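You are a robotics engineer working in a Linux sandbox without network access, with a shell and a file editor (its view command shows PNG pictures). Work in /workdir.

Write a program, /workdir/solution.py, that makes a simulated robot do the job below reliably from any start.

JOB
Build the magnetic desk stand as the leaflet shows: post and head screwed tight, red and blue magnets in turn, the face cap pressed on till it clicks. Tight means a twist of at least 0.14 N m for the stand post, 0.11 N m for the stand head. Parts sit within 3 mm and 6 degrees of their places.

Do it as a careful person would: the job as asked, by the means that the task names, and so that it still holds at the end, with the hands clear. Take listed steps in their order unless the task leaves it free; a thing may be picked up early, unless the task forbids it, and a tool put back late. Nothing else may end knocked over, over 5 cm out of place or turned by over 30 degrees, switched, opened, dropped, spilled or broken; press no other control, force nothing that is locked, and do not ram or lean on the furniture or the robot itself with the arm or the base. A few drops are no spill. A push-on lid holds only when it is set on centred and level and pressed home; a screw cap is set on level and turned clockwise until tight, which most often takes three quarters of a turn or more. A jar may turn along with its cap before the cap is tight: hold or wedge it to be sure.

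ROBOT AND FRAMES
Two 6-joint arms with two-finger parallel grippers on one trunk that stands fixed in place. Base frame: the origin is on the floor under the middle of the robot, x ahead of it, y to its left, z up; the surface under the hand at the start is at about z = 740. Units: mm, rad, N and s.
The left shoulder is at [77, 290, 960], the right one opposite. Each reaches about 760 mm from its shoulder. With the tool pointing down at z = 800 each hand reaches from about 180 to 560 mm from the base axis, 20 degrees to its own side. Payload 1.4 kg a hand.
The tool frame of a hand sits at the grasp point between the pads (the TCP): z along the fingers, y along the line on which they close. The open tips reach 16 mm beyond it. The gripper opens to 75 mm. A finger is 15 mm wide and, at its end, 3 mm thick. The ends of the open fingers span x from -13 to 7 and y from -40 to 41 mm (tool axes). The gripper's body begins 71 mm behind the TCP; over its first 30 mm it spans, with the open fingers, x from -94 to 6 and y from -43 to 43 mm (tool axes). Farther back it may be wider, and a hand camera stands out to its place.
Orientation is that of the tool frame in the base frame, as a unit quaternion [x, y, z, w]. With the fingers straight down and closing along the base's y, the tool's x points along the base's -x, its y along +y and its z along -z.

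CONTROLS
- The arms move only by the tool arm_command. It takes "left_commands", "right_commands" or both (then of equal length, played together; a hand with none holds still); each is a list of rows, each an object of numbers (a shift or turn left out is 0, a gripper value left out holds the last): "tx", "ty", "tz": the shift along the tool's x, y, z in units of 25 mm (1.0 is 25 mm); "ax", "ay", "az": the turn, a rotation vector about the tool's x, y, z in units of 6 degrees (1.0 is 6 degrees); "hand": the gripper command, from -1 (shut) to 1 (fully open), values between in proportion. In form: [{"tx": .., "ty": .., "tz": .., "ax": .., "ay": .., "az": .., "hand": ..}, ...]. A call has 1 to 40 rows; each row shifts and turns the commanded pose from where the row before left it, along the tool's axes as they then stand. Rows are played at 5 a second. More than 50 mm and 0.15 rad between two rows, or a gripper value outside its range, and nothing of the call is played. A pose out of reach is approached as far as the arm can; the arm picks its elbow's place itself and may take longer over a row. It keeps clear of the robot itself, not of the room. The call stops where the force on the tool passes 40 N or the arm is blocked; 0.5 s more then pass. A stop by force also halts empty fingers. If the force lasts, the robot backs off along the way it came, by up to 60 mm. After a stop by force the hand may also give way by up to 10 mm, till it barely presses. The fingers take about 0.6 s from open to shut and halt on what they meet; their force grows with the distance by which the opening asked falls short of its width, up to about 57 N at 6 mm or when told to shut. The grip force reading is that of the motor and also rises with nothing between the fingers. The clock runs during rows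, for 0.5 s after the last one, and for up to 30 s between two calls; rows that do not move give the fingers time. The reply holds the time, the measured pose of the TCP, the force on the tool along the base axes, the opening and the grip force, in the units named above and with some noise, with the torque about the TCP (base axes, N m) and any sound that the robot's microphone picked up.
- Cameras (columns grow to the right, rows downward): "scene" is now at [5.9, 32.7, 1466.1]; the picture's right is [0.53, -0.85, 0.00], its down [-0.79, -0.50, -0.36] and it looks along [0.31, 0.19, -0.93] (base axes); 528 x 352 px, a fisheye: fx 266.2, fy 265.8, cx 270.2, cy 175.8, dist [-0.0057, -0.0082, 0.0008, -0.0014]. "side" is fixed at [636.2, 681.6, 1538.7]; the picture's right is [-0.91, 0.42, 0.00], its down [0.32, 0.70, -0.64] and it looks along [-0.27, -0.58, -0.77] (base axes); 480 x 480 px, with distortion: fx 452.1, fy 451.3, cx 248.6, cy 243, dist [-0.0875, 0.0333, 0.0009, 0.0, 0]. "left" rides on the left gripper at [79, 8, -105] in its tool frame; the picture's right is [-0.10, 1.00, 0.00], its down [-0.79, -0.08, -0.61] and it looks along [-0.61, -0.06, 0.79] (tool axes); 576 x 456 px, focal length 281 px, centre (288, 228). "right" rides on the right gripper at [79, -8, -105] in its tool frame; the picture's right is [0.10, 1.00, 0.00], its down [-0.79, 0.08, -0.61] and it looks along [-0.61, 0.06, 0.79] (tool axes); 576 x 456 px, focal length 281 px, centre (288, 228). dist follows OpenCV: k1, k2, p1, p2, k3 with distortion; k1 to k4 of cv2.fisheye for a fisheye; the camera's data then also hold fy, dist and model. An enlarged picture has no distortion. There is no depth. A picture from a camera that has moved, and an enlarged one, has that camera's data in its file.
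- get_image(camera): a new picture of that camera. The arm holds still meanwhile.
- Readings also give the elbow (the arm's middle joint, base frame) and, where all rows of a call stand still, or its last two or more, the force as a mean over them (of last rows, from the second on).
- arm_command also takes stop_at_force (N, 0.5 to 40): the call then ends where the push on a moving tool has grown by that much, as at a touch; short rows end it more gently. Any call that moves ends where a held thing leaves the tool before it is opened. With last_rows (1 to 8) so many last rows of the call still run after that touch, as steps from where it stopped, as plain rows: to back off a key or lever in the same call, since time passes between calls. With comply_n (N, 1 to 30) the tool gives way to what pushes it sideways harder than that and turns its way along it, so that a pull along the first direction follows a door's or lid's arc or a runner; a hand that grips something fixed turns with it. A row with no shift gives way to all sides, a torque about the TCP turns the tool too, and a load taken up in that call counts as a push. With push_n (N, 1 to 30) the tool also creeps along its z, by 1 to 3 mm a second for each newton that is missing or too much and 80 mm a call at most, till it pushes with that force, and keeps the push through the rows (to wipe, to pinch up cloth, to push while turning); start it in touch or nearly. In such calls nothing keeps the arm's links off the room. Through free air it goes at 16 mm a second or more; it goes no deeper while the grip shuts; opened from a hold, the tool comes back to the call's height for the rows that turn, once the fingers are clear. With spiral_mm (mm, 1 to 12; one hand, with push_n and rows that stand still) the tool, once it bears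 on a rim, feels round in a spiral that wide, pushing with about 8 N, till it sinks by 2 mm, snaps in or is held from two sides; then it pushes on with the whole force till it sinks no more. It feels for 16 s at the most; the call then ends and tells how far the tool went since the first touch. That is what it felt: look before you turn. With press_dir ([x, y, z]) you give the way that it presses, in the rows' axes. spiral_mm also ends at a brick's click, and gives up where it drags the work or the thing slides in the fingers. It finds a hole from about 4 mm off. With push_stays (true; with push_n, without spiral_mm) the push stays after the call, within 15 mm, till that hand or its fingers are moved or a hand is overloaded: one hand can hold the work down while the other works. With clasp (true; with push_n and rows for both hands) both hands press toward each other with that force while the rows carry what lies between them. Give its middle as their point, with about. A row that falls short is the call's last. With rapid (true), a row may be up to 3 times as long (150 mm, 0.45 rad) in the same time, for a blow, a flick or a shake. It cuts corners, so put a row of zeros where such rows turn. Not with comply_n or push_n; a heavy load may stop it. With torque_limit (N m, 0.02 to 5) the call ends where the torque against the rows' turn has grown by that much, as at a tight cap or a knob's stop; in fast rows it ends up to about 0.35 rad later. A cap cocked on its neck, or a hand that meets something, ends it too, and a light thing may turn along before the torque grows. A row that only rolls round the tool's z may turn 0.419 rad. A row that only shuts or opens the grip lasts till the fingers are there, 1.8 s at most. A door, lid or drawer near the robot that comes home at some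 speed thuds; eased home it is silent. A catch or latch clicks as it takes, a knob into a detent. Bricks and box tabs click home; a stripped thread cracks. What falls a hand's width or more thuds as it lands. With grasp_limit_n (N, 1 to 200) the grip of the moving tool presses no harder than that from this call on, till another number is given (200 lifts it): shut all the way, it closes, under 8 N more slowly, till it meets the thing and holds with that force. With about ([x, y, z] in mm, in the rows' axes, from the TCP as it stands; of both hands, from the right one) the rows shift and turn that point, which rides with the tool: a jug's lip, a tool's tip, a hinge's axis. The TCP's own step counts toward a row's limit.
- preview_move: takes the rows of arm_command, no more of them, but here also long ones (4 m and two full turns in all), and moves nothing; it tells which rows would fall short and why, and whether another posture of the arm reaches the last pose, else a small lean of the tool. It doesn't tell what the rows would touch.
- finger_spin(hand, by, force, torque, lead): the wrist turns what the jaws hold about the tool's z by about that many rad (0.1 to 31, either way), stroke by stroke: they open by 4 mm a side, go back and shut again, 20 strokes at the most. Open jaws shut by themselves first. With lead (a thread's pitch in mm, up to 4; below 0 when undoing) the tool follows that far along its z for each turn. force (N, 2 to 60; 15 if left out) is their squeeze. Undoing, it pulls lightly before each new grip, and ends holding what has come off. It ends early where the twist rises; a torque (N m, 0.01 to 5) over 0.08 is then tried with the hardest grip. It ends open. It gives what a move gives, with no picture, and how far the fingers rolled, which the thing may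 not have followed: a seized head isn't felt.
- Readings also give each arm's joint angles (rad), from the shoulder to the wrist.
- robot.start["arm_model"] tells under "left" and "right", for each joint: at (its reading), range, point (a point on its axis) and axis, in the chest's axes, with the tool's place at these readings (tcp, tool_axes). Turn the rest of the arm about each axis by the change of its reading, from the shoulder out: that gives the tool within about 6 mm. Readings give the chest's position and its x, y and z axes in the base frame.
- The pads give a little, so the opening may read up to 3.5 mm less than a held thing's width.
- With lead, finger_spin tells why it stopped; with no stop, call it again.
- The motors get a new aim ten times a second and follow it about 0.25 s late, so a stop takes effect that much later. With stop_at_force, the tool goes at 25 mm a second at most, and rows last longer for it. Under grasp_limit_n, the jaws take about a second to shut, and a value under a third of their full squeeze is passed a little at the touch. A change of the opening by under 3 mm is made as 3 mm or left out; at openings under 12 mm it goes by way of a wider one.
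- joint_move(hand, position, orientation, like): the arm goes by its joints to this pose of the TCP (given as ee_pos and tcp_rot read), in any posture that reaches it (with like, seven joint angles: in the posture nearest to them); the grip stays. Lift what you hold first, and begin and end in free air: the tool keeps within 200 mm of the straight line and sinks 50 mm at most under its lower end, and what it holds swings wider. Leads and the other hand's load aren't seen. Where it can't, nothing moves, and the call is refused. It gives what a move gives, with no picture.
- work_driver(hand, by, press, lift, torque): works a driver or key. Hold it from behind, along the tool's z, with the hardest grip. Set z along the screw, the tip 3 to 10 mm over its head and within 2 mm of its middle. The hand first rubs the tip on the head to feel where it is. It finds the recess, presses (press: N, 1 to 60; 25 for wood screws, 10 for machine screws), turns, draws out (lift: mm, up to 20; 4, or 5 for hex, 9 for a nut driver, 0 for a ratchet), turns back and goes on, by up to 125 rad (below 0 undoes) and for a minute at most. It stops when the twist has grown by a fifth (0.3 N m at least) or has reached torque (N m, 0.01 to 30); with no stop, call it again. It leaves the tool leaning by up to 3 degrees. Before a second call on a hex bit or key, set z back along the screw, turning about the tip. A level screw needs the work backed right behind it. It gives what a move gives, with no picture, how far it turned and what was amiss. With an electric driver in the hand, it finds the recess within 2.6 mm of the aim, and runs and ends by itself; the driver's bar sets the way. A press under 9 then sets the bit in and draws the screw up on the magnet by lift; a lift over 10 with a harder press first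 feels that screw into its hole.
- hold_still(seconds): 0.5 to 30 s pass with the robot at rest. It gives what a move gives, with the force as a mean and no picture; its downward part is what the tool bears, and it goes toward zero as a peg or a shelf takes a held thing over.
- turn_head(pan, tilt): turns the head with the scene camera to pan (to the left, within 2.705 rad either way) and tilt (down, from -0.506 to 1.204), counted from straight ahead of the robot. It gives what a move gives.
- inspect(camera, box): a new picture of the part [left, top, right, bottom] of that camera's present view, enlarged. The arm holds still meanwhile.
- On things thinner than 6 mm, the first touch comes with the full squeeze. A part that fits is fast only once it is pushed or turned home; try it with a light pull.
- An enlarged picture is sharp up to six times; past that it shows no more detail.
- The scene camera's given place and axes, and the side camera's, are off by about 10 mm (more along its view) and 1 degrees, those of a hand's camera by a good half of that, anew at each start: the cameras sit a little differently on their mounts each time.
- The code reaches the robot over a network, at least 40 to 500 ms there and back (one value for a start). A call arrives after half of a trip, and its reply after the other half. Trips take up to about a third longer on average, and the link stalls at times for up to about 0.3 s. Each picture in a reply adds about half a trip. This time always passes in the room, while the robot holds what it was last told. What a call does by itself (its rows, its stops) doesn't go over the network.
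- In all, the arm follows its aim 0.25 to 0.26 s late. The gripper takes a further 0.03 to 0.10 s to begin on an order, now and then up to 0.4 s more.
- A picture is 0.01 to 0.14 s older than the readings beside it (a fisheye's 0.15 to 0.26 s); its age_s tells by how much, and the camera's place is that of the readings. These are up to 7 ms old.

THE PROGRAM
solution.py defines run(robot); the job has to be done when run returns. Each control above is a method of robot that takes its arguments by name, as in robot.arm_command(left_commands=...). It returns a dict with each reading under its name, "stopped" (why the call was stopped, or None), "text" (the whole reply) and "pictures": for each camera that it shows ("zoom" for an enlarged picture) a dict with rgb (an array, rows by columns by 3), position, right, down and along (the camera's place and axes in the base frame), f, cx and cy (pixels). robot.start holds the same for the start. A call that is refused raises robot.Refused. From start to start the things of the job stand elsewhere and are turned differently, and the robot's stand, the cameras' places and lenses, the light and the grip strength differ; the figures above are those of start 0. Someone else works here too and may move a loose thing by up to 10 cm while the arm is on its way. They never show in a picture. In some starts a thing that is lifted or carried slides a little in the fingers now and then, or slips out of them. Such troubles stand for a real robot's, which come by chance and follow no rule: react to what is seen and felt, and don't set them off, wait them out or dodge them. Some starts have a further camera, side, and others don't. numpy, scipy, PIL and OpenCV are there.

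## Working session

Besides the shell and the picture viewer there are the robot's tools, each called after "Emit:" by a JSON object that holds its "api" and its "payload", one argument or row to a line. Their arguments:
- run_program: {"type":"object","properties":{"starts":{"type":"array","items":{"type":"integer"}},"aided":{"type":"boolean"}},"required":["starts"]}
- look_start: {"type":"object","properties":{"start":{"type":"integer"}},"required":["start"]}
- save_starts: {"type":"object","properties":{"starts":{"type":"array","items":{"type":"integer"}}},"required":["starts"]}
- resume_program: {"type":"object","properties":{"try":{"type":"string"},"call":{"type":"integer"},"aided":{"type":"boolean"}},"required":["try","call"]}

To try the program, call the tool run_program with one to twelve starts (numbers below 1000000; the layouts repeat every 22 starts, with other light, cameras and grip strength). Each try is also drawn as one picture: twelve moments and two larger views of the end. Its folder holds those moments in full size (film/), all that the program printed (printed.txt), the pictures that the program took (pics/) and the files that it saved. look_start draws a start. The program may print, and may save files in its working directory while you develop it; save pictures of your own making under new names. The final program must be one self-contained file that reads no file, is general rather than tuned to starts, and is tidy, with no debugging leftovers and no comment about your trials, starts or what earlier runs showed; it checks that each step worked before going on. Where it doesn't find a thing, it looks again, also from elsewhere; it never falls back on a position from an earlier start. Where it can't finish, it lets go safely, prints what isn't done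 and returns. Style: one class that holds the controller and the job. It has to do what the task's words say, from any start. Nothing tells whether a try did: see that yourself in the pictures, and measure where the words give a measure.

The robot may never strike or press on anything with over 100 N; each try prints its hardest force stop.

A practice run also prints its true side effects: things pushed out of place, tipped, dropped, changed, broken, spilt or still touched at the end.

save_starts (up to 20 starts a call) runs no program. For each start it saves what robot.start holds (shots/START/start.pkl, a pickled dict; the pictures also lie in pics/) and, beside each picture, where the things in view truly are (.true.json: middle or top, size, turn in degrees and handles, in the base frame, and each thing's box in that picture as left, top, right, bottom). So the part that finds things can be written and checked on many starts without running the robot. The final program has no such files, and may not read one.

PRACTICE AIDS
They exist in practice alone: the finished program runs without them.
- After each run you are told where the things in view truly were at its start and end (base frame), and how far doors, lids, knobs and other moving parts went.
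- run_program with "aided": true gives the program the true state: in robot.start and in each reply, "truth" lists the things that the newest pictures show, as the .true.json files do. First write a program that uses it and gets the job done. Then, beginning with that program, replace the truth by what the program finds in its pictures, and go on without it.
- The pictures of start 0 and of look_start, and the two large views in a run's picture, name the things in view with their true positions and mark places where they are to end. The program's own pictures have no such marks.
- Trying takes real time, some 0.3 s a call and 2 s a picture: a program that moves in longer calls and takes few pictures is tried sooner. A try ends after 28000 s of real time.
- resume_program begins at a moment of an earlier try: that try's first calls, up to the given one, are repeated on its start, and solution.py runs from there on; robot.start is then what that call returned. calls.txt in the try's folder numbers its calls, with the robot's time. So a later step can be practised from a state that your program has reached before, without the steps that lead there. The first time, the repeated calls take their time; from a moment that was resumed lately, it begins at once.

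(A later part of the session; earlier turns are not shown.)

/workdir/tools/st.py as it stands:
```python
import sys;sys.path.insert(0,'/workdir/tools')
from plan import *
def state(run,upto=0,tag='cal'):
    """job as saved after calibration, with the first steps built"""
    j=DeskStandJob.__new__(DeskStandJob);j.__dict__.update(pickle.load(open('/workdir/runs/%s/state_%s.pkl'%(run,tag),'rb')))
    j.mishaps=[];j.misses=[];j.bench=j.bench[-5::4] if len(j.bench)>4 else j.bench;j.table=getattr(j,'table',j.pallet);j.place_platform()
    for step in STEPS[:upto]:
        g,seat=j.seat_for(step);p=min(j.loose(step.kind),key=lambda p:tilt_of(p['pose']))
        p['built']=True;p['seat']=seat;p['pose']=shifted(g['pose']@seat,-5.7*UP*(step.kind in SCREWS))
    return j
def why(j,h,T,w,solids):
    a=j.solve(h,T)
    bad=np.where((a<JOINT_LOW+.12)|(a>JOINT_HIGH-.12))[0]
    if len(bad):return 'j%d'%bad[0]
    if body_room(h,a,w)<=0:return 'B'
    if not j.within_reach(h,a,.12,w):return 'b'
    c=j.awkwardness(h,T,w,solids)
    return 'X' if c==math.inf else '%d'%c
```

View /workdir/v/m.png

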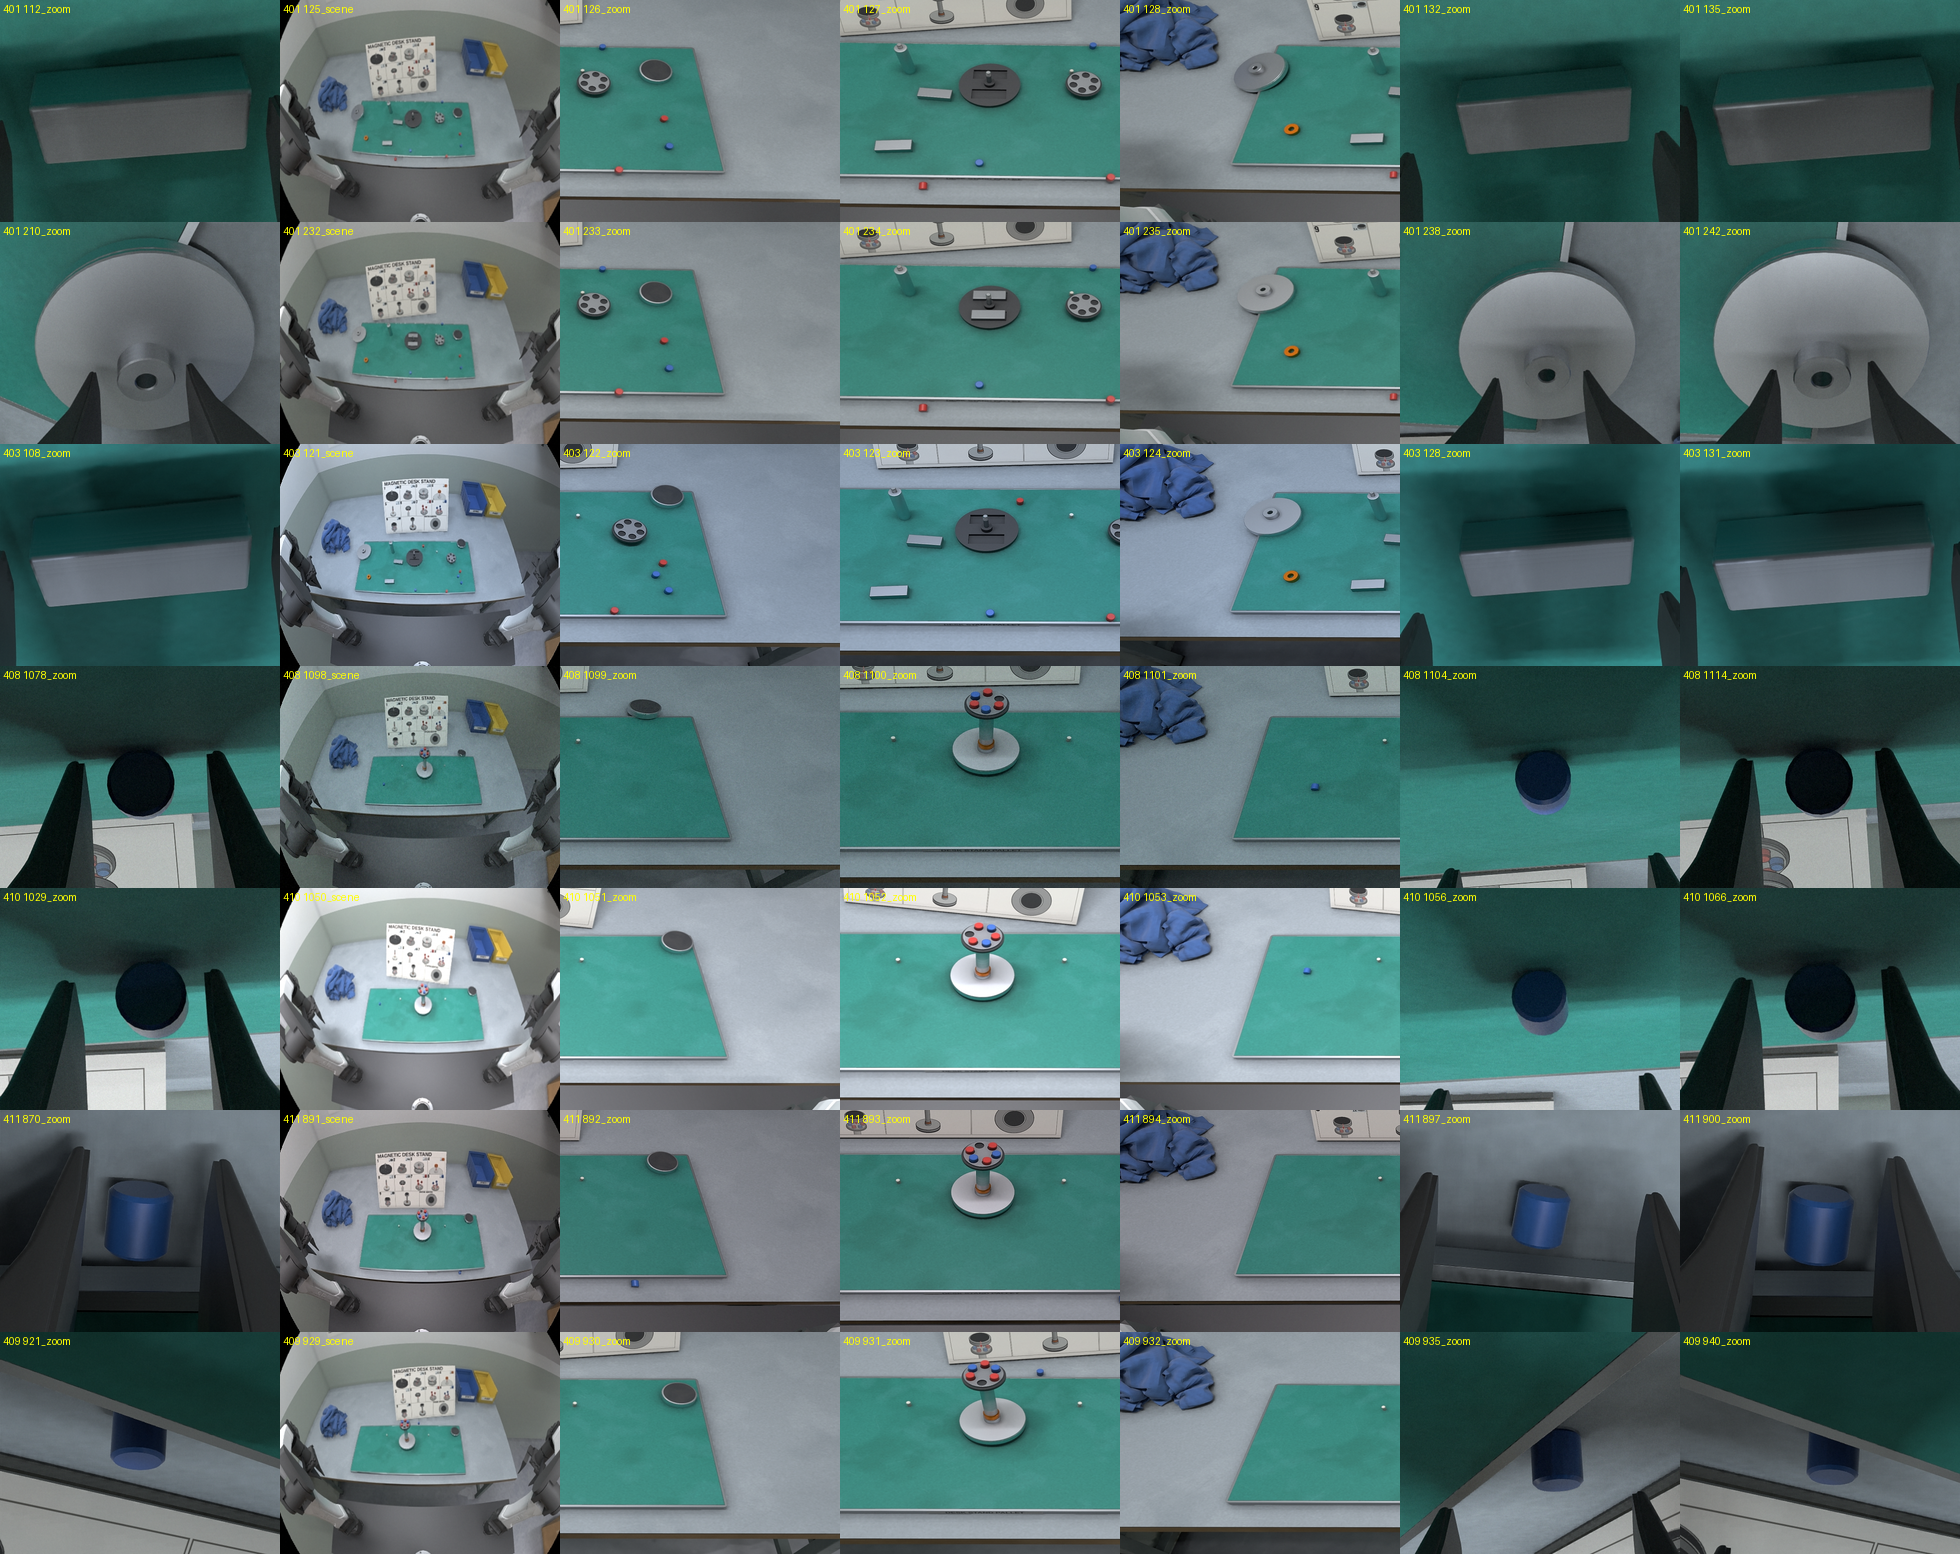

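```bash
cd /workdir && mkdir -p backup_052 && cp -r src backup_052/ && cp solution.py backup_052/ && cat src/50_pick.py
```

```text
    # ------------------------------------------------------------ choosing a grip

    def awkwardness(self, hand, T, width, solids):
        """How tight the room is around the tool at T and above it, how strained the arm and how poor its view."""
        a = self.solve(hand, T)
        if not self.within_reach(hand, a, 0.12, width):
            return math.inf
        for head in () if self.on_stand(T, 40) else self.built("head"):
            solids = solids + placed([BERTH], head["pose"])
        balls = moved_balls(T, arm_balls(hand, a, width))
        room = gaps(np.vstack([balls + (0, 0, lift, 0) for lift in (0, 12, 30, 60, 110)]), solids)
        if room.min() < -0.5:
            return math.inf
        strain = np.maximum(np.r_[1.0 - a[2], a[2] - 2.45, np.abs(a[3:]) - (1.25, 0.9, 1.5), 3 * (T[2, 2] + 0.72)], 0)
        eye = (T @ self.lens[hand])[:3, 3]
        blind = hidden(0.35 * eye + 0.65 * apply(T, [TIPS]), eye, BODY + [s for s, r in zip(solids, room) if r < 60])[0]
        unlucky = sum(np.linalg.norm(offset(T, P) / np.repeat((120, 0.6), 3)) < 1 for P in self.mishaps)
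        return float(np.sum(np.maximum(7 - room, 0) ** 2) / 4 + 100 * strain @ strain + 2 * (a[4] ** 2 + a[5] ** 2) +
                     40 * blind + 3 * unlucky ** 2)

    def best_turn(self, hand, kind, pose, pitch, width, solids, lean=0.0):
        """The least awkward of the grips around a part at pose: its cost and its yaw.

        With lean, the part is tipped by that much about the line on which the fingers close."""
        yaws = np.arange(0, 360, 180 if kind == "ballast" else 10) * DEG
        grips = [tipped(kind, pose, yaw, lean) @ grip_pose(kind, yaw, pitch) for yaw in yaws]
        return min((self.awkwardness(hand, T, width, solids), yaw) for T, yaw in zip(grips, yaws))

    def plan(self, part, seat, leans=(0,)):
        """The best way to take a part and set it at seat."""
        kind, grip = part["kind"], GRIPS[part["kind"]]
        there = self.obstacles([part])
        best = Way(math.inf, part)
        for degrees, hand, pose in itertools.product(PITCHES, SIDE, namings(kind, part["pose"])):
            pitch, cost = degrees * DEG, ((degrees - 10) / 9) ** 2 + (hand not in self.out)
            if cost < best.cost:
                here = there + placed(SHAPES[kind]["solids"], pose)
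                more, yaw = self.best_turn(hand, kind, pose, pitch, gape(kind, pose), here)
                cost += more
            for lean in np.sign(pitch) * np.radians(leans) if cost < best.cost else ():
                more, final = self.best_turn(hand, kind, seat, pitch, grip.width + 4, there, lean)
                if cost + more + 40 * lean ** 2 < best.cost:
                    turn = frame(R=rot_z(final - yaw))
                    best = Way(cost + more + 40 * lean ** 2, part, pose, hand, grip_pose(kind, yaw, pitch),
                               tipped(kind, seat, final, lean) @ turn, seat @ turn)
        return best

    def plan_relay(self, part, seat):
        """The best way to stand a part up on the mat, rated by the harder of that and of taking it on to its seat."""
        kind, best = part["kind"], Way(math.inf, part)
        hands = sorted(SIDE, key=lambda h: np.linalg.norm(seat[:3, 3] - arm_base(h)))
        for spot in (spot for hand in hands for spot in self.free_spots(hand, span_of(kind) + 8)[::9][:8]):
            way = self.plan(part, frame(spot), LEANS.get(kind, (0,)))
            if way.cost - 25 < best.cost:       # it takes less skill than putting a part in
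                cost = max(way.cost - 25, self.plan({**part, "pose": way.rest}, seat).cost)
                best = way._replace(cost=cost) if cost < best.cost else best
            if best.cost < AWKWARD:
                break
        return best

    def grip_from_above(self, part):
        """The least awkward grip across a part that has fallen over: its cost, the hand and the tool's pose."""
        kind, grip, pose = part["kind"], GRIPS[part["kind"]], part["pose"]
        under, solids = apply(pose, (0, 0, grip.middle)) - grip.middle * UP, self.obstacles()
        yaws = range(0, 360, 15 if SHAPES[kind] is MAGNET else 180)
        best = math.inf, None, None
        for slide, yaw, pitch, hand in itertools.product((0, -3, 3, -6, -8, -10, -12), yaws, range(-40, 45, 5), SIDE):
            cost = slide ** 2 / 5 + wrap(yaw, 90) ** 2 / 70 + abs(pitch) / 10
            if cost < best[0]:
                T = frame(under, rot_z(heading(pose[:3, 2]) + yaw * DEG)) @ frame((slide, 0, 0))
                T = T @ grip_pose(kind, 0, pitch * DEG, min(grip.height, grip.middle - 3.5))
                cost += self.awkwardness(hand, T, gape(kind, pose), solids)
                best = (cost, hand, T) if cost < best[0] else best
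        return best

    def plan_shift(self, part):
        """The best way to lift a part that has fallen over as it lies, and lay it down where it can be stood up."""
        kind, grip, pose, best = part["kind"], GRIPS[part["kind"]], part["pose"], Way(math.inf, part)
        cost, hand, T = self.grip_from_above(part)
        if hand is None:
            return best
        hold, middle, solids = inverse(pose) @ T, middle_of(kind, pose), self.obstacles()
        under = np.r_[middle[:2], part_points(kind, pose)[:, 2].min()]
        for spot, turn in itertools.product(self.free_spots(hand, span_of(kind) + 30)[::9][:4], (0, 45, -45, 90, -90)):
            goal = shifted(turned(pose, rot_z(turn * DEG), middle), spot - under)
            both = cost + self.awkwardness(hand, goal @ hold, grip.width + 12, solids)
            if max(both - 25, AWKWARD) < best.cost:
                both = max(both, self.plan({**part, "pose": goal}, frame(spot), LEANS.get(kind, (0,))).cost)
                best = Way(both - 25, part, pose, hand, hold, goal, goal) if both - 25 < best.cost else best
        return best

    def detour(self, direct, seat):
        """A way over the mat that is much less awkward than the direct way to a seat, or None."""
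        way = self.plan_relay(direct.part, seat)
        if tilt_of(direct.part["pose"]) > 25 * DEG:
            shift = self.plan_shift(direct.part)
            way = shift if shift.cost < way.cost - 15 else way
        return way if way.cost < direct.cost - 15 else None

    # ------------------------------------------------------------ picking up and setting down

    def other_lies(self, view, kind, pose):
        """Groups of poses that are hard to tell from this one from afar, but not in this view."""
        if kind not in COLOURS:
            side_on = abs(unit(middle_of(kind, pose) - view["pose"][:3, 3]) @ pose[:3, 2]) < math.cos(40 * DEG)
            turned_round = turned(pose, rot_z(math.pi), apply(pose, 42 * UP))
            return [[turned_round]] if kind == "post" and tilt_of(pose) > 60 * DEG and side_on else []
        under = frame(middle_of(kind, pose) * (1, 1, 0) + UP * part_points(kind, pose)[:, 2].min())
        cocked = [[tipped(kind, under, yaw * DEG, 28 * DEG)] for yaw in range(0, 360, 45) if self.on_stand(pose)]
        return [[under @ T for T in sum(rests(kind), [])]] + cocked

    def see_part(self, hand, part, doubt):
        """Measure a loose part's pose through the hand's camera."""
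        kind, shape, old = part["kind"], SHAPES[part["kind"]], part["pose"]
        view = self.screened(self.look(hand, part_points(kind, old), doubt + 4), part)
        fits, rate = [], functools.partial(rated, view, kind, taken=[p["pose"] for p in self.built(kind)])
        for wide, deep in ((doubt, 0), (doubt + 8, MAT - TABLE)):       # by the pallet's rim, it may be on it or off it
            prior = spread(wide, wide, 4 + deep, 5, 5, 10)
            fits += [find_shape(view, shape, poses, wide, prior, deep, rate=rate)
                     for poses in [[old]] + (self.other_lies(view, kind, old) if doubt > 10 else [])]
            seen, info, share = max(fits, key=lambda fit: fit[2] + 0.05 * (fit is fits[0] and kind in COLOURS))
            if share > LEAST_SHARE[kind] + 0.12:
                break
        if share < LEAST_SHARE[kind]:
            self.parts = [p for p in self.parts if p is not part]
            self.misses.append(part)
            raise Trouble("the %s is not where it was" % kind)
        moved = middle_of(kind, seen) - middle_of(kind, old)
        if part.pop("charted", False) and np.linalg.norm(moved) < 7:
            seen = self.learn(view, seen, info, shifted(seen, -moved), (1.5, 1.5, 1.5, 90, 90, 90))
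        rest = self.settled(view, kind, seen)
        if self.on_stand(old) or not 0 < abs(rest[2, 3] - seen[2, 3]) < 7:
            rest = seen
        elif abs(rest[2, 2]) > 0.9999:
            seen = self.learn(view, seen, info, rest, (50, 50, 0.5, 0.6, 0.6, 90))
            prior = self.settled(view, kind, seen), spread(9, 9, 0.6, 0.3, 0.3, 9)
            rest = fit_shape(self.screened(view, part), shape, seen, prior, (4, 3, 2))[0]
        else:
            rest = shifted(rest, (seen[:3, 3] - rest[:3, 3]) / 2)
        part["pose"] = like(kind, rest, old)

    def see_held(self, hand, doubt, also=np.zeros((0, 3))):
        """Measure how the held part lies in the fingers, where it may have slid. Returns the view."""
        part = self.held
        shape, held = SHAPES[part["kind"]], self.tool(hand) @ part["grasp"]
        points = np.r_[part_points(part["kind"], held), also]
        view = self.screened(self.look(hand, points[np.abs(points[:, 2] - held[2, 3]) < 70], max(doubt, 4)), part)
        turn = np.kron(np.eye(2), part["grasp"][:3, :3])
        seen, _, share = find_shape(view, shape, [held], doubt, turn.T @ spread(1.0, 0.3, 0.7, 0.7, 2, 0.7) @ turn)
        slid, _, more = find_shape(view, shape, [held], 8, turn.T @ spread(4, 0.3, 4, 1, 8, 1) @ turn, deep=6)
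        if max(share, more) < min(LEAST_SHARE[part["kind"]] + 0.05, 0.35):
            raise Trouble("the %s is not seen in the hand" % part["kind"])
        part["grasp"] = inverse(self.tool(hand)) @ (slid if more > share + 0.08 else seen)
        return view

    def on_stand(self, pose, within=30):
        return self.foot is not None and np.linalg.norm((pose - self.foot["pose"])[:2, 3]) < within

    def approach(self, way):
        """Hover over a part and look at it; tells whether it lies so that the planned grip still fits."""
        part, hand, width = way.part, way.hand, gape(way.part["kind"], way.pose)
        part["pose"] = way.pose
        self.travel(hand, self.above(hand, way.pose @ way.hold, TIPS, self.rise_over(way)), max(width, 40))
        self.see_part(hand, part, 14)
        fits = (np.linalg.norm(offset(way.pose, part["pose"])[3:]) < 12 * DEG and
                self.awkwardness(hand, part["pose"] @ way.hold, width, self.obstacles()) < math.inf)
        self.mishaps += [] if fits else [way.pose @ way.hold]
        return fits

    @staticmethod
    def rise_over(way):
        """How far over its grip the tool has to be for the fingertips to be well clear of the part."""
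        kind, pose = way.part["kind"], way.part["pose"]
        return part_points(kind, pose)[:, 2].max() - apply(pose @ way.hold, TIPS)[2] + 20

    def pick(self, way):
        part, hand = way.part, way.hand
        kind, grip = part["kind"], GRIPS[part["kind"]]

        def goal(lift=0.0):
            return shifted(part["pose"] @ way.hold, lift * UP)

        over = self.rise_over(way) - 10
        self.steer(hand, self.above(hand, goal(), TIPS, over), pace=10, width=gape(kind, way.pose))
        self.trim(hand, goal(over), TIPS, 1.2, 4.0)
        self.glide(hand, goal(2), TIPS)
        self.see_part(hand, part, 4)
        self.trim(hand, goal(), TIPS, 0.7, 1.0)
        self.set_jaws(hand, 0, grip.squeeze)
        if not -4.5 < self.opening(hand) - grip.width < (1.5 if way.rest[2, 2] > 0.99 else 5):
            self.misses.append(part)
            raise Trouble("the fingers did not close on the %s" % kind)
        grasp = inverse(self.tool(hand)) @ part["pose"]
        middle = apply(grasp, (0, 0, grip.middle))
        axis = np.argmax(np.abs(grasp[1, :3]))      # the pads have centred the part and turned it square to them
        if kind == "ballast" or abs(grasp[1, 2]) > 0.72:
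            across = grasp[:3, axis] * np.sign(grasp[1, axis])
        else:
            across = np.cross(grasp[:3, 2], np.cross((0, 1, 0), grasp[:3, 2]))
        part["grasp"] = shifted(turned(grasp, rot_between(across, (0, 1, 0)), middle), (0, -middle[1], 0))
        self.held = part
        self.glide(hand, shifted(self.tool(hand), (60 if self.on_stand(way.pose) else 25) * UP), TIPS)

    def let_go(self, hand, play, rise):
        part = self.held
        part["pose"] = self.tool(hand) @ part["grasp"]
        self.play(hand, [self.slack(hand)], rest=1)
        self.set_jaws(hand, GRIPS[part["kind"]].width + 2 * play)
        self.held = None
        self.glide(hand, shifted(self.tool(hand), rise * UP), TIPS)

    def set_down(self, hand, goal, rest):
        """Put the held part on the mat at goal and let it go, to come to rest."""
        part = self.held
        self.travel(hand, self.above(hand, goal @ inverse(part["grasp"]), TIPS, 22))
        with contextlib.suppress(Trouble):      # it has to be put down even if it is not made out
            self.see_held(hand, 6)
        T = goal @ inverse(part["grasp"])
        self.steer(hand, self.above(hand, T, TIPS, 15), pace=10)
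        self.glide(hand, shifted(T, -4 * UP), TIPS, 4, touching=True)
        for _ in range(2):
            if self.height_over(hand, T, TIPS) > 1.5 and self.now[hand + "_wrist_force"][2] < 2.5:
                self.sink(hand, self.height_over(hand, T, TIPS) + 5)
        self.let_go(hand, 6, np.ptp(part_points(part["kind"], goal)[:, 2]) + 15)
        part["pose"] = shifted(rest, (part["pose"] - goal)[:3, 3] * (1, 1, 0))

    def relay(self, way):
        if way.hand and self.approach(way):
            self.pick(way)
            self.set_down(way.hand, way.goal, way.rest)

    def hover(self, place, swing=0.0):
        """Bring a hand's camera to where it has a free view of a place, as near as it can. Returns that hand."""
        hands = sorted(SIDE, key=lambda h: np.linalg.norm(place - arm_base(h)))
        sides = [(swing, 0), (0, 30 * DEG)] + [(turn * DEG, 0) for turn in (20, -20, 45, -45, 70, -70)]
        for far, (turn, pitch), hand in itertools.product((170, 240, 320), sides, hands):
            a = self.stance(hand, place, far, turn, pitch)
            eye = None if a is None else (self.tool(hand, a) @ self.lens[hand])[:3, 3]
            if a is not None and not hidden((place + 50 * unit(eye - place))[None], eye, self.obstacles())[0]:
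                self.travel(hand, a, 75)
                return hand
        raise Trouble("no hand can look there")

    def fetch(self, step):
        """Take up a part for a step. Returns the hand, the part's guide, and its seat on that guide."""
        for swing in np.radians((0, 40, -40) * 3):
            if not self.loose(step.kind):
                self.search(step.kind)
            (guide, seat), ways = self.seat_for(step), []
            for part in sorted(self.loose(step.kind), key=lambda p: distance(step.kind, p["pose"], guide["pose"])):
                if all(way.cost > 6 for way in ways):
                    ways.append(self.plan(part, guide["pose"] @ seat))
            way = min(ways, key=lambda w: w.cost)
            detours = (self.detour(w, guide["pose"] @ seat) for w in ways if w.cost == way.cost > AWKWARD)
            detour = next(filter(None, detours), None)
            if detour:
                self.relay(detour)
            elif way.cost == math.inf:
                self.see_part(self.hover(middle_of(step.kind, way.part["pose"]), swing), way.part, 14)
            elif self.approach(way):
                self.pick(way)
                return way.hand, guide, inverse(guide["pose"]) @ way.goal
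        raise Trouble("the %s cannot be taken" % step.kind)

    # ------------------------------------------------------------ putting in

    def see_stand(self, view, guide, doubt, but=None, leaning=False):
        """Measure a built-in part's pose. The stand is loose on the mat, so all of it is taken to have moved along.

        An arm that is leaning on the stand bends, so that the camera's height is less sure."""
        old, shown = guide["pose"], [p for p in self.built() if p is not but]
        stand = joined([(SHAPES[p["kind"]], inverse(old) @ p["pose"]) for p in shown])
        firm = spread(1, 1, 3, 0.5, 0.5, 3) if leaning else spread(doubt / 2, doubt / 2, 0.8, 0.3, 0.3, 3)
        poses = [shifted(old, -bend * UP) for bend in ((0, 1.5, 3) if leaning else (0,))]
        pose, _, share = find_shape(self.screened(view, *shown), stand, poses, doubt, firm)
        if doubt > 50 or share < (0.7 if guide["kind"] == "head" else 0.45):
            turns = [pose @ frame(R=rot_z(a * DEG)) for a in (range(0, 360, 8) if doubt > 50 else range(-25, 31, 5))]
            other, _, more = find_shape(view, stand, turns, min(doubt + 8, 25), firm)
            pose, share = (other, more) if more > share + 0.08 else (pose, share)
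        if share < 0.35:
            raise Trouble("the stand is not seen")
        move = frame((*pose[:2, 3], 0), rot_z(offset(old, pose)[5])) @ frame((*-old[:2, 3], 0))
        for part in self.built():
            part["pose"] = move @ part["pose"]
        return fit_shape(self.screened(view, guide), SHAPES[guide["kind"]], pose,
                         (pose, spread(0.5, 0.5, 0.5, 0.2, 0.2, 1)), (3, 2))[0]

    def watch(self, hand, guide, seat, doubt, leaning=False):
        """Look at the held part and at the part it goes onto. Returns the seat, given on that part, as it is seen."""
        view = self.see_held(hand, doubt, part_points(guide["kind"], guide["pose"]))
        return self.see_stand(view, guide, doubt + 5, leaning=leaning) @ seat

    def insert(self, hand, step, guide, seat):
        """Lower the held part into or onto its guide, till it is in by more than a chamfer."""
        part = self.held
        at = guide["pose"] @ seat

        def goal(height, aside=0.0):
            away = unit((at[:3, 3] - (self.tool(hand) @ self.lens[hand])[:3, 3]) * (1, 1, 0))
            return shifted(at @ frame((0, 0, height)) @ inverse(part["grasp"]), aside * away)

        def tip():
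            return part["grasp"][:3, 3]

        self.travel(hand, self.above(hand, goal(step.entry), tip(), step.clear + 14 - step.entry))
        at = self.watch(hand, guide, seat, 6)
        stood = guide["pose"][:3, 3]
        for aside in (0, -0.8, 0.6):      # the camera judges distance least well
            self.glide(hand, goal(step.hover), tip())
            self.trim(hand, goal(step.entry), tip(), 0.6)
            at = self.watch(hand, guide, seat, 2)
            self.trim(hand, goal(step.entry - 0.5, aside), tip(), 0.25)
            self.sink(hand, self.height_over(hand, goal(step.entry - 9), tip()))
            for _ in range(3):
                at = self.watch(hand, guide, seat, 2, leaning=True)
                height = self.height_over(hand, goal(0), tip())
                astray = np.linalg.norm(offset(at, self.tool(hand) @ part["grasp"])[:2])
                if height < step.inside and astray < step.inside + 1:
                    return at
                if astray > 5:
                    break
                self.wiggle(hand, goal(0), tip(), max(height - step.inside + 0.5, 1.6))
                if self.height_over(hand, goal(0), tip()) > max(height - 1.5, step.inside):
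                    break
            self.glide(hand, shifted(self.tool(hand), (22 + max(step.entry - height, 0)) * UP), TIPS)
            at = self.watch(hand, guide, seat, 6)
            if np.linalg.norm(guide["pose"][:3, 3] - stood) > 12:
                break
        raise Trouble("the %s does not go in" % part["kind"])

    def seat_for(self, step):
        """The part that guides a step's part, and the first of its seats that is still free."""
        (guide,), taken = self.built(step.guide), [p["seat"][:2, 3] for p in self.built(step.kind)]
        free = [xy for xy in SEATS.get(step.kind, [(0, 0)]) if all(np.linalg.norm(xy - other) > 9 for other in taken)]
        return guide, frame((*free[0], step.height))

    def sits(self, hand, part, guide, seat, within=2.0):
        """Tell whether a part that was let go has come to lie in its seat."""
        kind, shape = part["kind"], SHAPES[part["kind"]]
        part["pose"] = guide["pose"] @ seat
        points = np.r_[part_points(kind, part["pose"]), part_points(guide["kind"], guide["pose"])]
        view = self.look(hand, points[np.abs(points[:, 2] - part["pose"][2, 3]) < 70], 6)
        at = self.see_stand(view, guide, 7, part) @ seat
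        poses = [at @ frame((0, 0, rise)) for rise in (0, 3, 6, 9)]
        self.screened(view, part)
        fits = [fit_shape(view, shape, T, (T, spread(1, 1, 1.5, 2, 2, 5)), (7, 5, 3, 2)) for T in poses]
        seen, _, share = max(fits, key=lambda fit: fit[2] + 0.04 * (fit is fits[0]))
        askew, _, more = find_shape(view, shape, poses[1:2], 10, spread(6, 6, 4, 10, 10, 10))
        seen, share = (askew, more) if more > share + 0.15 else (seen, share)
        part["pose"] = guide["pose"] @ seat @ inverse(at) @ seen
        miss, ray = seen[:3, 3] - at[:3, 3], unit(at[:3, 3] - view["pose"][:3, 3])
        miss -= 0.7 * ray * (miss @ ray)
        return share > 0.35 and np.linalg.norm(miss) < within and tilt_of(inverse(at) @ seen) < 5 * DEG

    def confirm(self, hand, part, guide, seat, within=2.0):
        """Make sure that a part is in its seat; if it does not seem so, look again from other sides."""
        for swing in (None, 35, -35):
            a = swing and self.stance(hand, (guide["pose"] @ seat)[:3, 3], 170, swing * DEG, 15 * DEG)
            if a is not None:
                self.travel(hand, a, 60)
            if self.sits(hand, part, guide, seat, within):
                return
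        raise Trouble("the %s does not sit right" % part["kind"])

    def room_to_open(self, hand):
        """How far each finger should leave the held part, so as to brush neither it nor its neighbours."""
        def room(play):
            balls = moved_balls(self.tool(hand), gripper_balls(GRIPS[self.held["kind"]].width + 2 * play))
            return min(play / 2, clearance(balls, self.obstacles()) + play / 4)

        return max((4, 3, 2), key=room)

    def place(self, step):
        hand, guide, seat = self.fetch(step)
        part, self.clicked = self.held, False
        at = self.insert(hand, step, guide, seat)
        self.glide(hand, at @ frame((0, 0, -3)) @ inverse(part["grasp"]), part["grasp"][:3, 3], 4, touching=True)
        self.let_go(hand, self.room_to_open(hand), 25)
        self.confirm(hand, part, guide, seat, 2 if step.kind in COLOURS else 2.6)
        part["built"], part["seat"] = True, seat
```

```bash
cd /workdir && cat src/70_job.py src/90_run.py; cat build.sh; cat dev/t8.py
```

```text
    # ------------------------------------------------------------ the job

    def release(self):
        """After a mishap: put down what is still held and lift the hands clear."""
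        for hand in sorted(self.out):
            if self.held and self.opening(hand) > GRIPS[self.held["kind"]].width - 5:
                self.put_aside(hand)
            elif self.held:
                self.parts = [p for p in self.parts if p is not self.held]
                self.held = None
            else:
                self.play(hand, [self.slack(hand)], rest=1)
                self.set_jaws(hand, min(self.opening(hand) + 12, 75))
            self.back_off(hand)

    def back_off(self, hand):
        """Lift the hand. Close to the robot's body it goes back the way it came instead."""
        if body_room(hand, self.angles(hand), self.opening(hand)) < 15:
            self.steer(hand, self.waypoint[hand], pace=8)
        else:
            self.glide(hand, shifted(self.tool(hand), 45 * UP), TIPS)

    def put_aside(self, hand):
        part, kind = self.held, self.held["kind"]
        self.back_off(hand)
        solids, width = self.obstacles(), GRIPS[kind].width + 12
        spots = self.free_spots(hand, span_of(kind) + 8)[::7][:6]
        lies = [np.eye(3)] + [part["pose"][:3, :3]] * (tilt_of(part["pose"]) > 25 * DEG)
        poses = [shifted(resting(kind, rot_z(yaw * DEG) @ R), spot)
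                 for R in lies for spot in spots for yaw in range(0, 360, 15)]
        goal = min(poses, key=lambda T: self.awkwardness(hand, T @ inverse(part["grasp"]), width, solids))
        self.set_down(hand, goal, goal)

    def persist(self, action, *details):
        """Do something, and try it again after a mishap."""
        self.mishaps, self.misses = [], []
        for attempt in range(8):
            try:
                if attempt:
                    self.release()
                    self.survey()
                return action(*details)
            except (Trouble, self.robot.Refused, ValueError) as trouble:
                last = trouble
                self.mishaps += [self.tool(hand) for hand in self.out]
        raise Trouble(str(last))

    def make_room(self):
        """Move those magnets aside that a hand could not take later without brushing the stand."""
        for part in self.loose("red") + self.loose("blue"):
            if self.on_stand(part["pose"], ELBOW_ROOM):
                self.relay(self.plan_relay(part, shifted(self.foot["pose"], POCKET_HEIGHT * UP)))

    def check_magnets(self):
        """Make sure that all magnets still sit in their pockets before the cap hides them."""
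        (head,) = self.built("head")
        if not any(self.on_stand(cap["pose"]) for cap in self.loose("cap")):
            hand = self.hover(head["pose"][:3, 3] + 25 * UP)
            for part in self.built("red") + self.built("blue"):
                part["built"] = False
                self.confirm(hand, part, head, part["seat"])
                part["built"] = True

    def steps_left(self):
        done = [p["kind"] for p in self.built() if p["kind"] not in (*SCREWS, "cap") or p.get("fast")]
        return [step for i, step in enumerate(STEPS) if STEPS[:i + 1].count(step) > done.count(step.kind)]

    def advance(self):
        """Do the next step of the leaflet, or what is left of it."""
        step = self.steps_left()[0]
        if len(self.built(step.kind)) < STOCK[step.kind]:
            if step.kind == "post" and not self.mishaps:
                self.make_room()
            if step.kind == "cap":
                self.check_magnets()
            self.place(step)
        if step.kind in SCREWS:
            self.tighten(step)
        if step.kind == "cap":
            self.press(step)

    def withdraw(self):
        for hand in sorted(self.out):
            self.park(hand)

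    def run(self):
        try:
            self.persist(self.survey)
            for hand in ("right", "left"):
                self.persist(self.calibrate, hand)
            self.place_platform()
            for _ in range(2 * len(STEPS)):
                if self.steps_left():
                    self.persist(self.advance)
        except Trouble as trouble:
            print("Stopped because %s." % trouble)
        left = [step.kind for step in self.steps_left()]
        print("Not done: %s." % ", ".join(left) if left else "The desk stand is built.")
        for action in (self.release, self.withdraw) if left else (self.withdraw,):
            try:
                action()
            except (Trouble, self.robot.Refused) as trouble:
                print("The hands are not clear: %s." % trouble)


def run(robot):
    DeskStandJob(robot).run()
#!/bin/bash
# usage: build.sh [dev tail file]; without one builds the final program
cd /workdir
if [ -n "$1" ]; then cat src/[0-8]*.py "$@" > solution.py; else cat src/*.py > solution.py; fi
python3 -m py_compile solution.py
trace(J,'advance',lambda j,r,n:say('BUILT',12-len(j.steps_left()),STEPS[12-len(j.steps_left())].kind,'#',j.robot.n))
trace(J,'calibrate',lambda j,r,n,h:h=='left' and save(j,'cal'))
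trace(J,'approach',lambda j,r,n,w:r or say('NOFIT',w.part['kind'],w.hand,off(w.pose,w.part['pose']).round(1)))
trace(J,'look',lambda j,r,n,*a:n>1 and say('CREPT',n,'v',r['n']))
def run(robot):
    j=begin(robot)
    try:j.run();say('END',j.robot.n)
    finally:dump(j);say('lag',j.lag['left']/DEG,j.lag['right']/DEG,'kick',j.kick['left'].ravel()/DEG)
```

```bash
cd /workdir && ./build.sh dev/base.py dev/t8.py && echo ok
```

```text
ok
```

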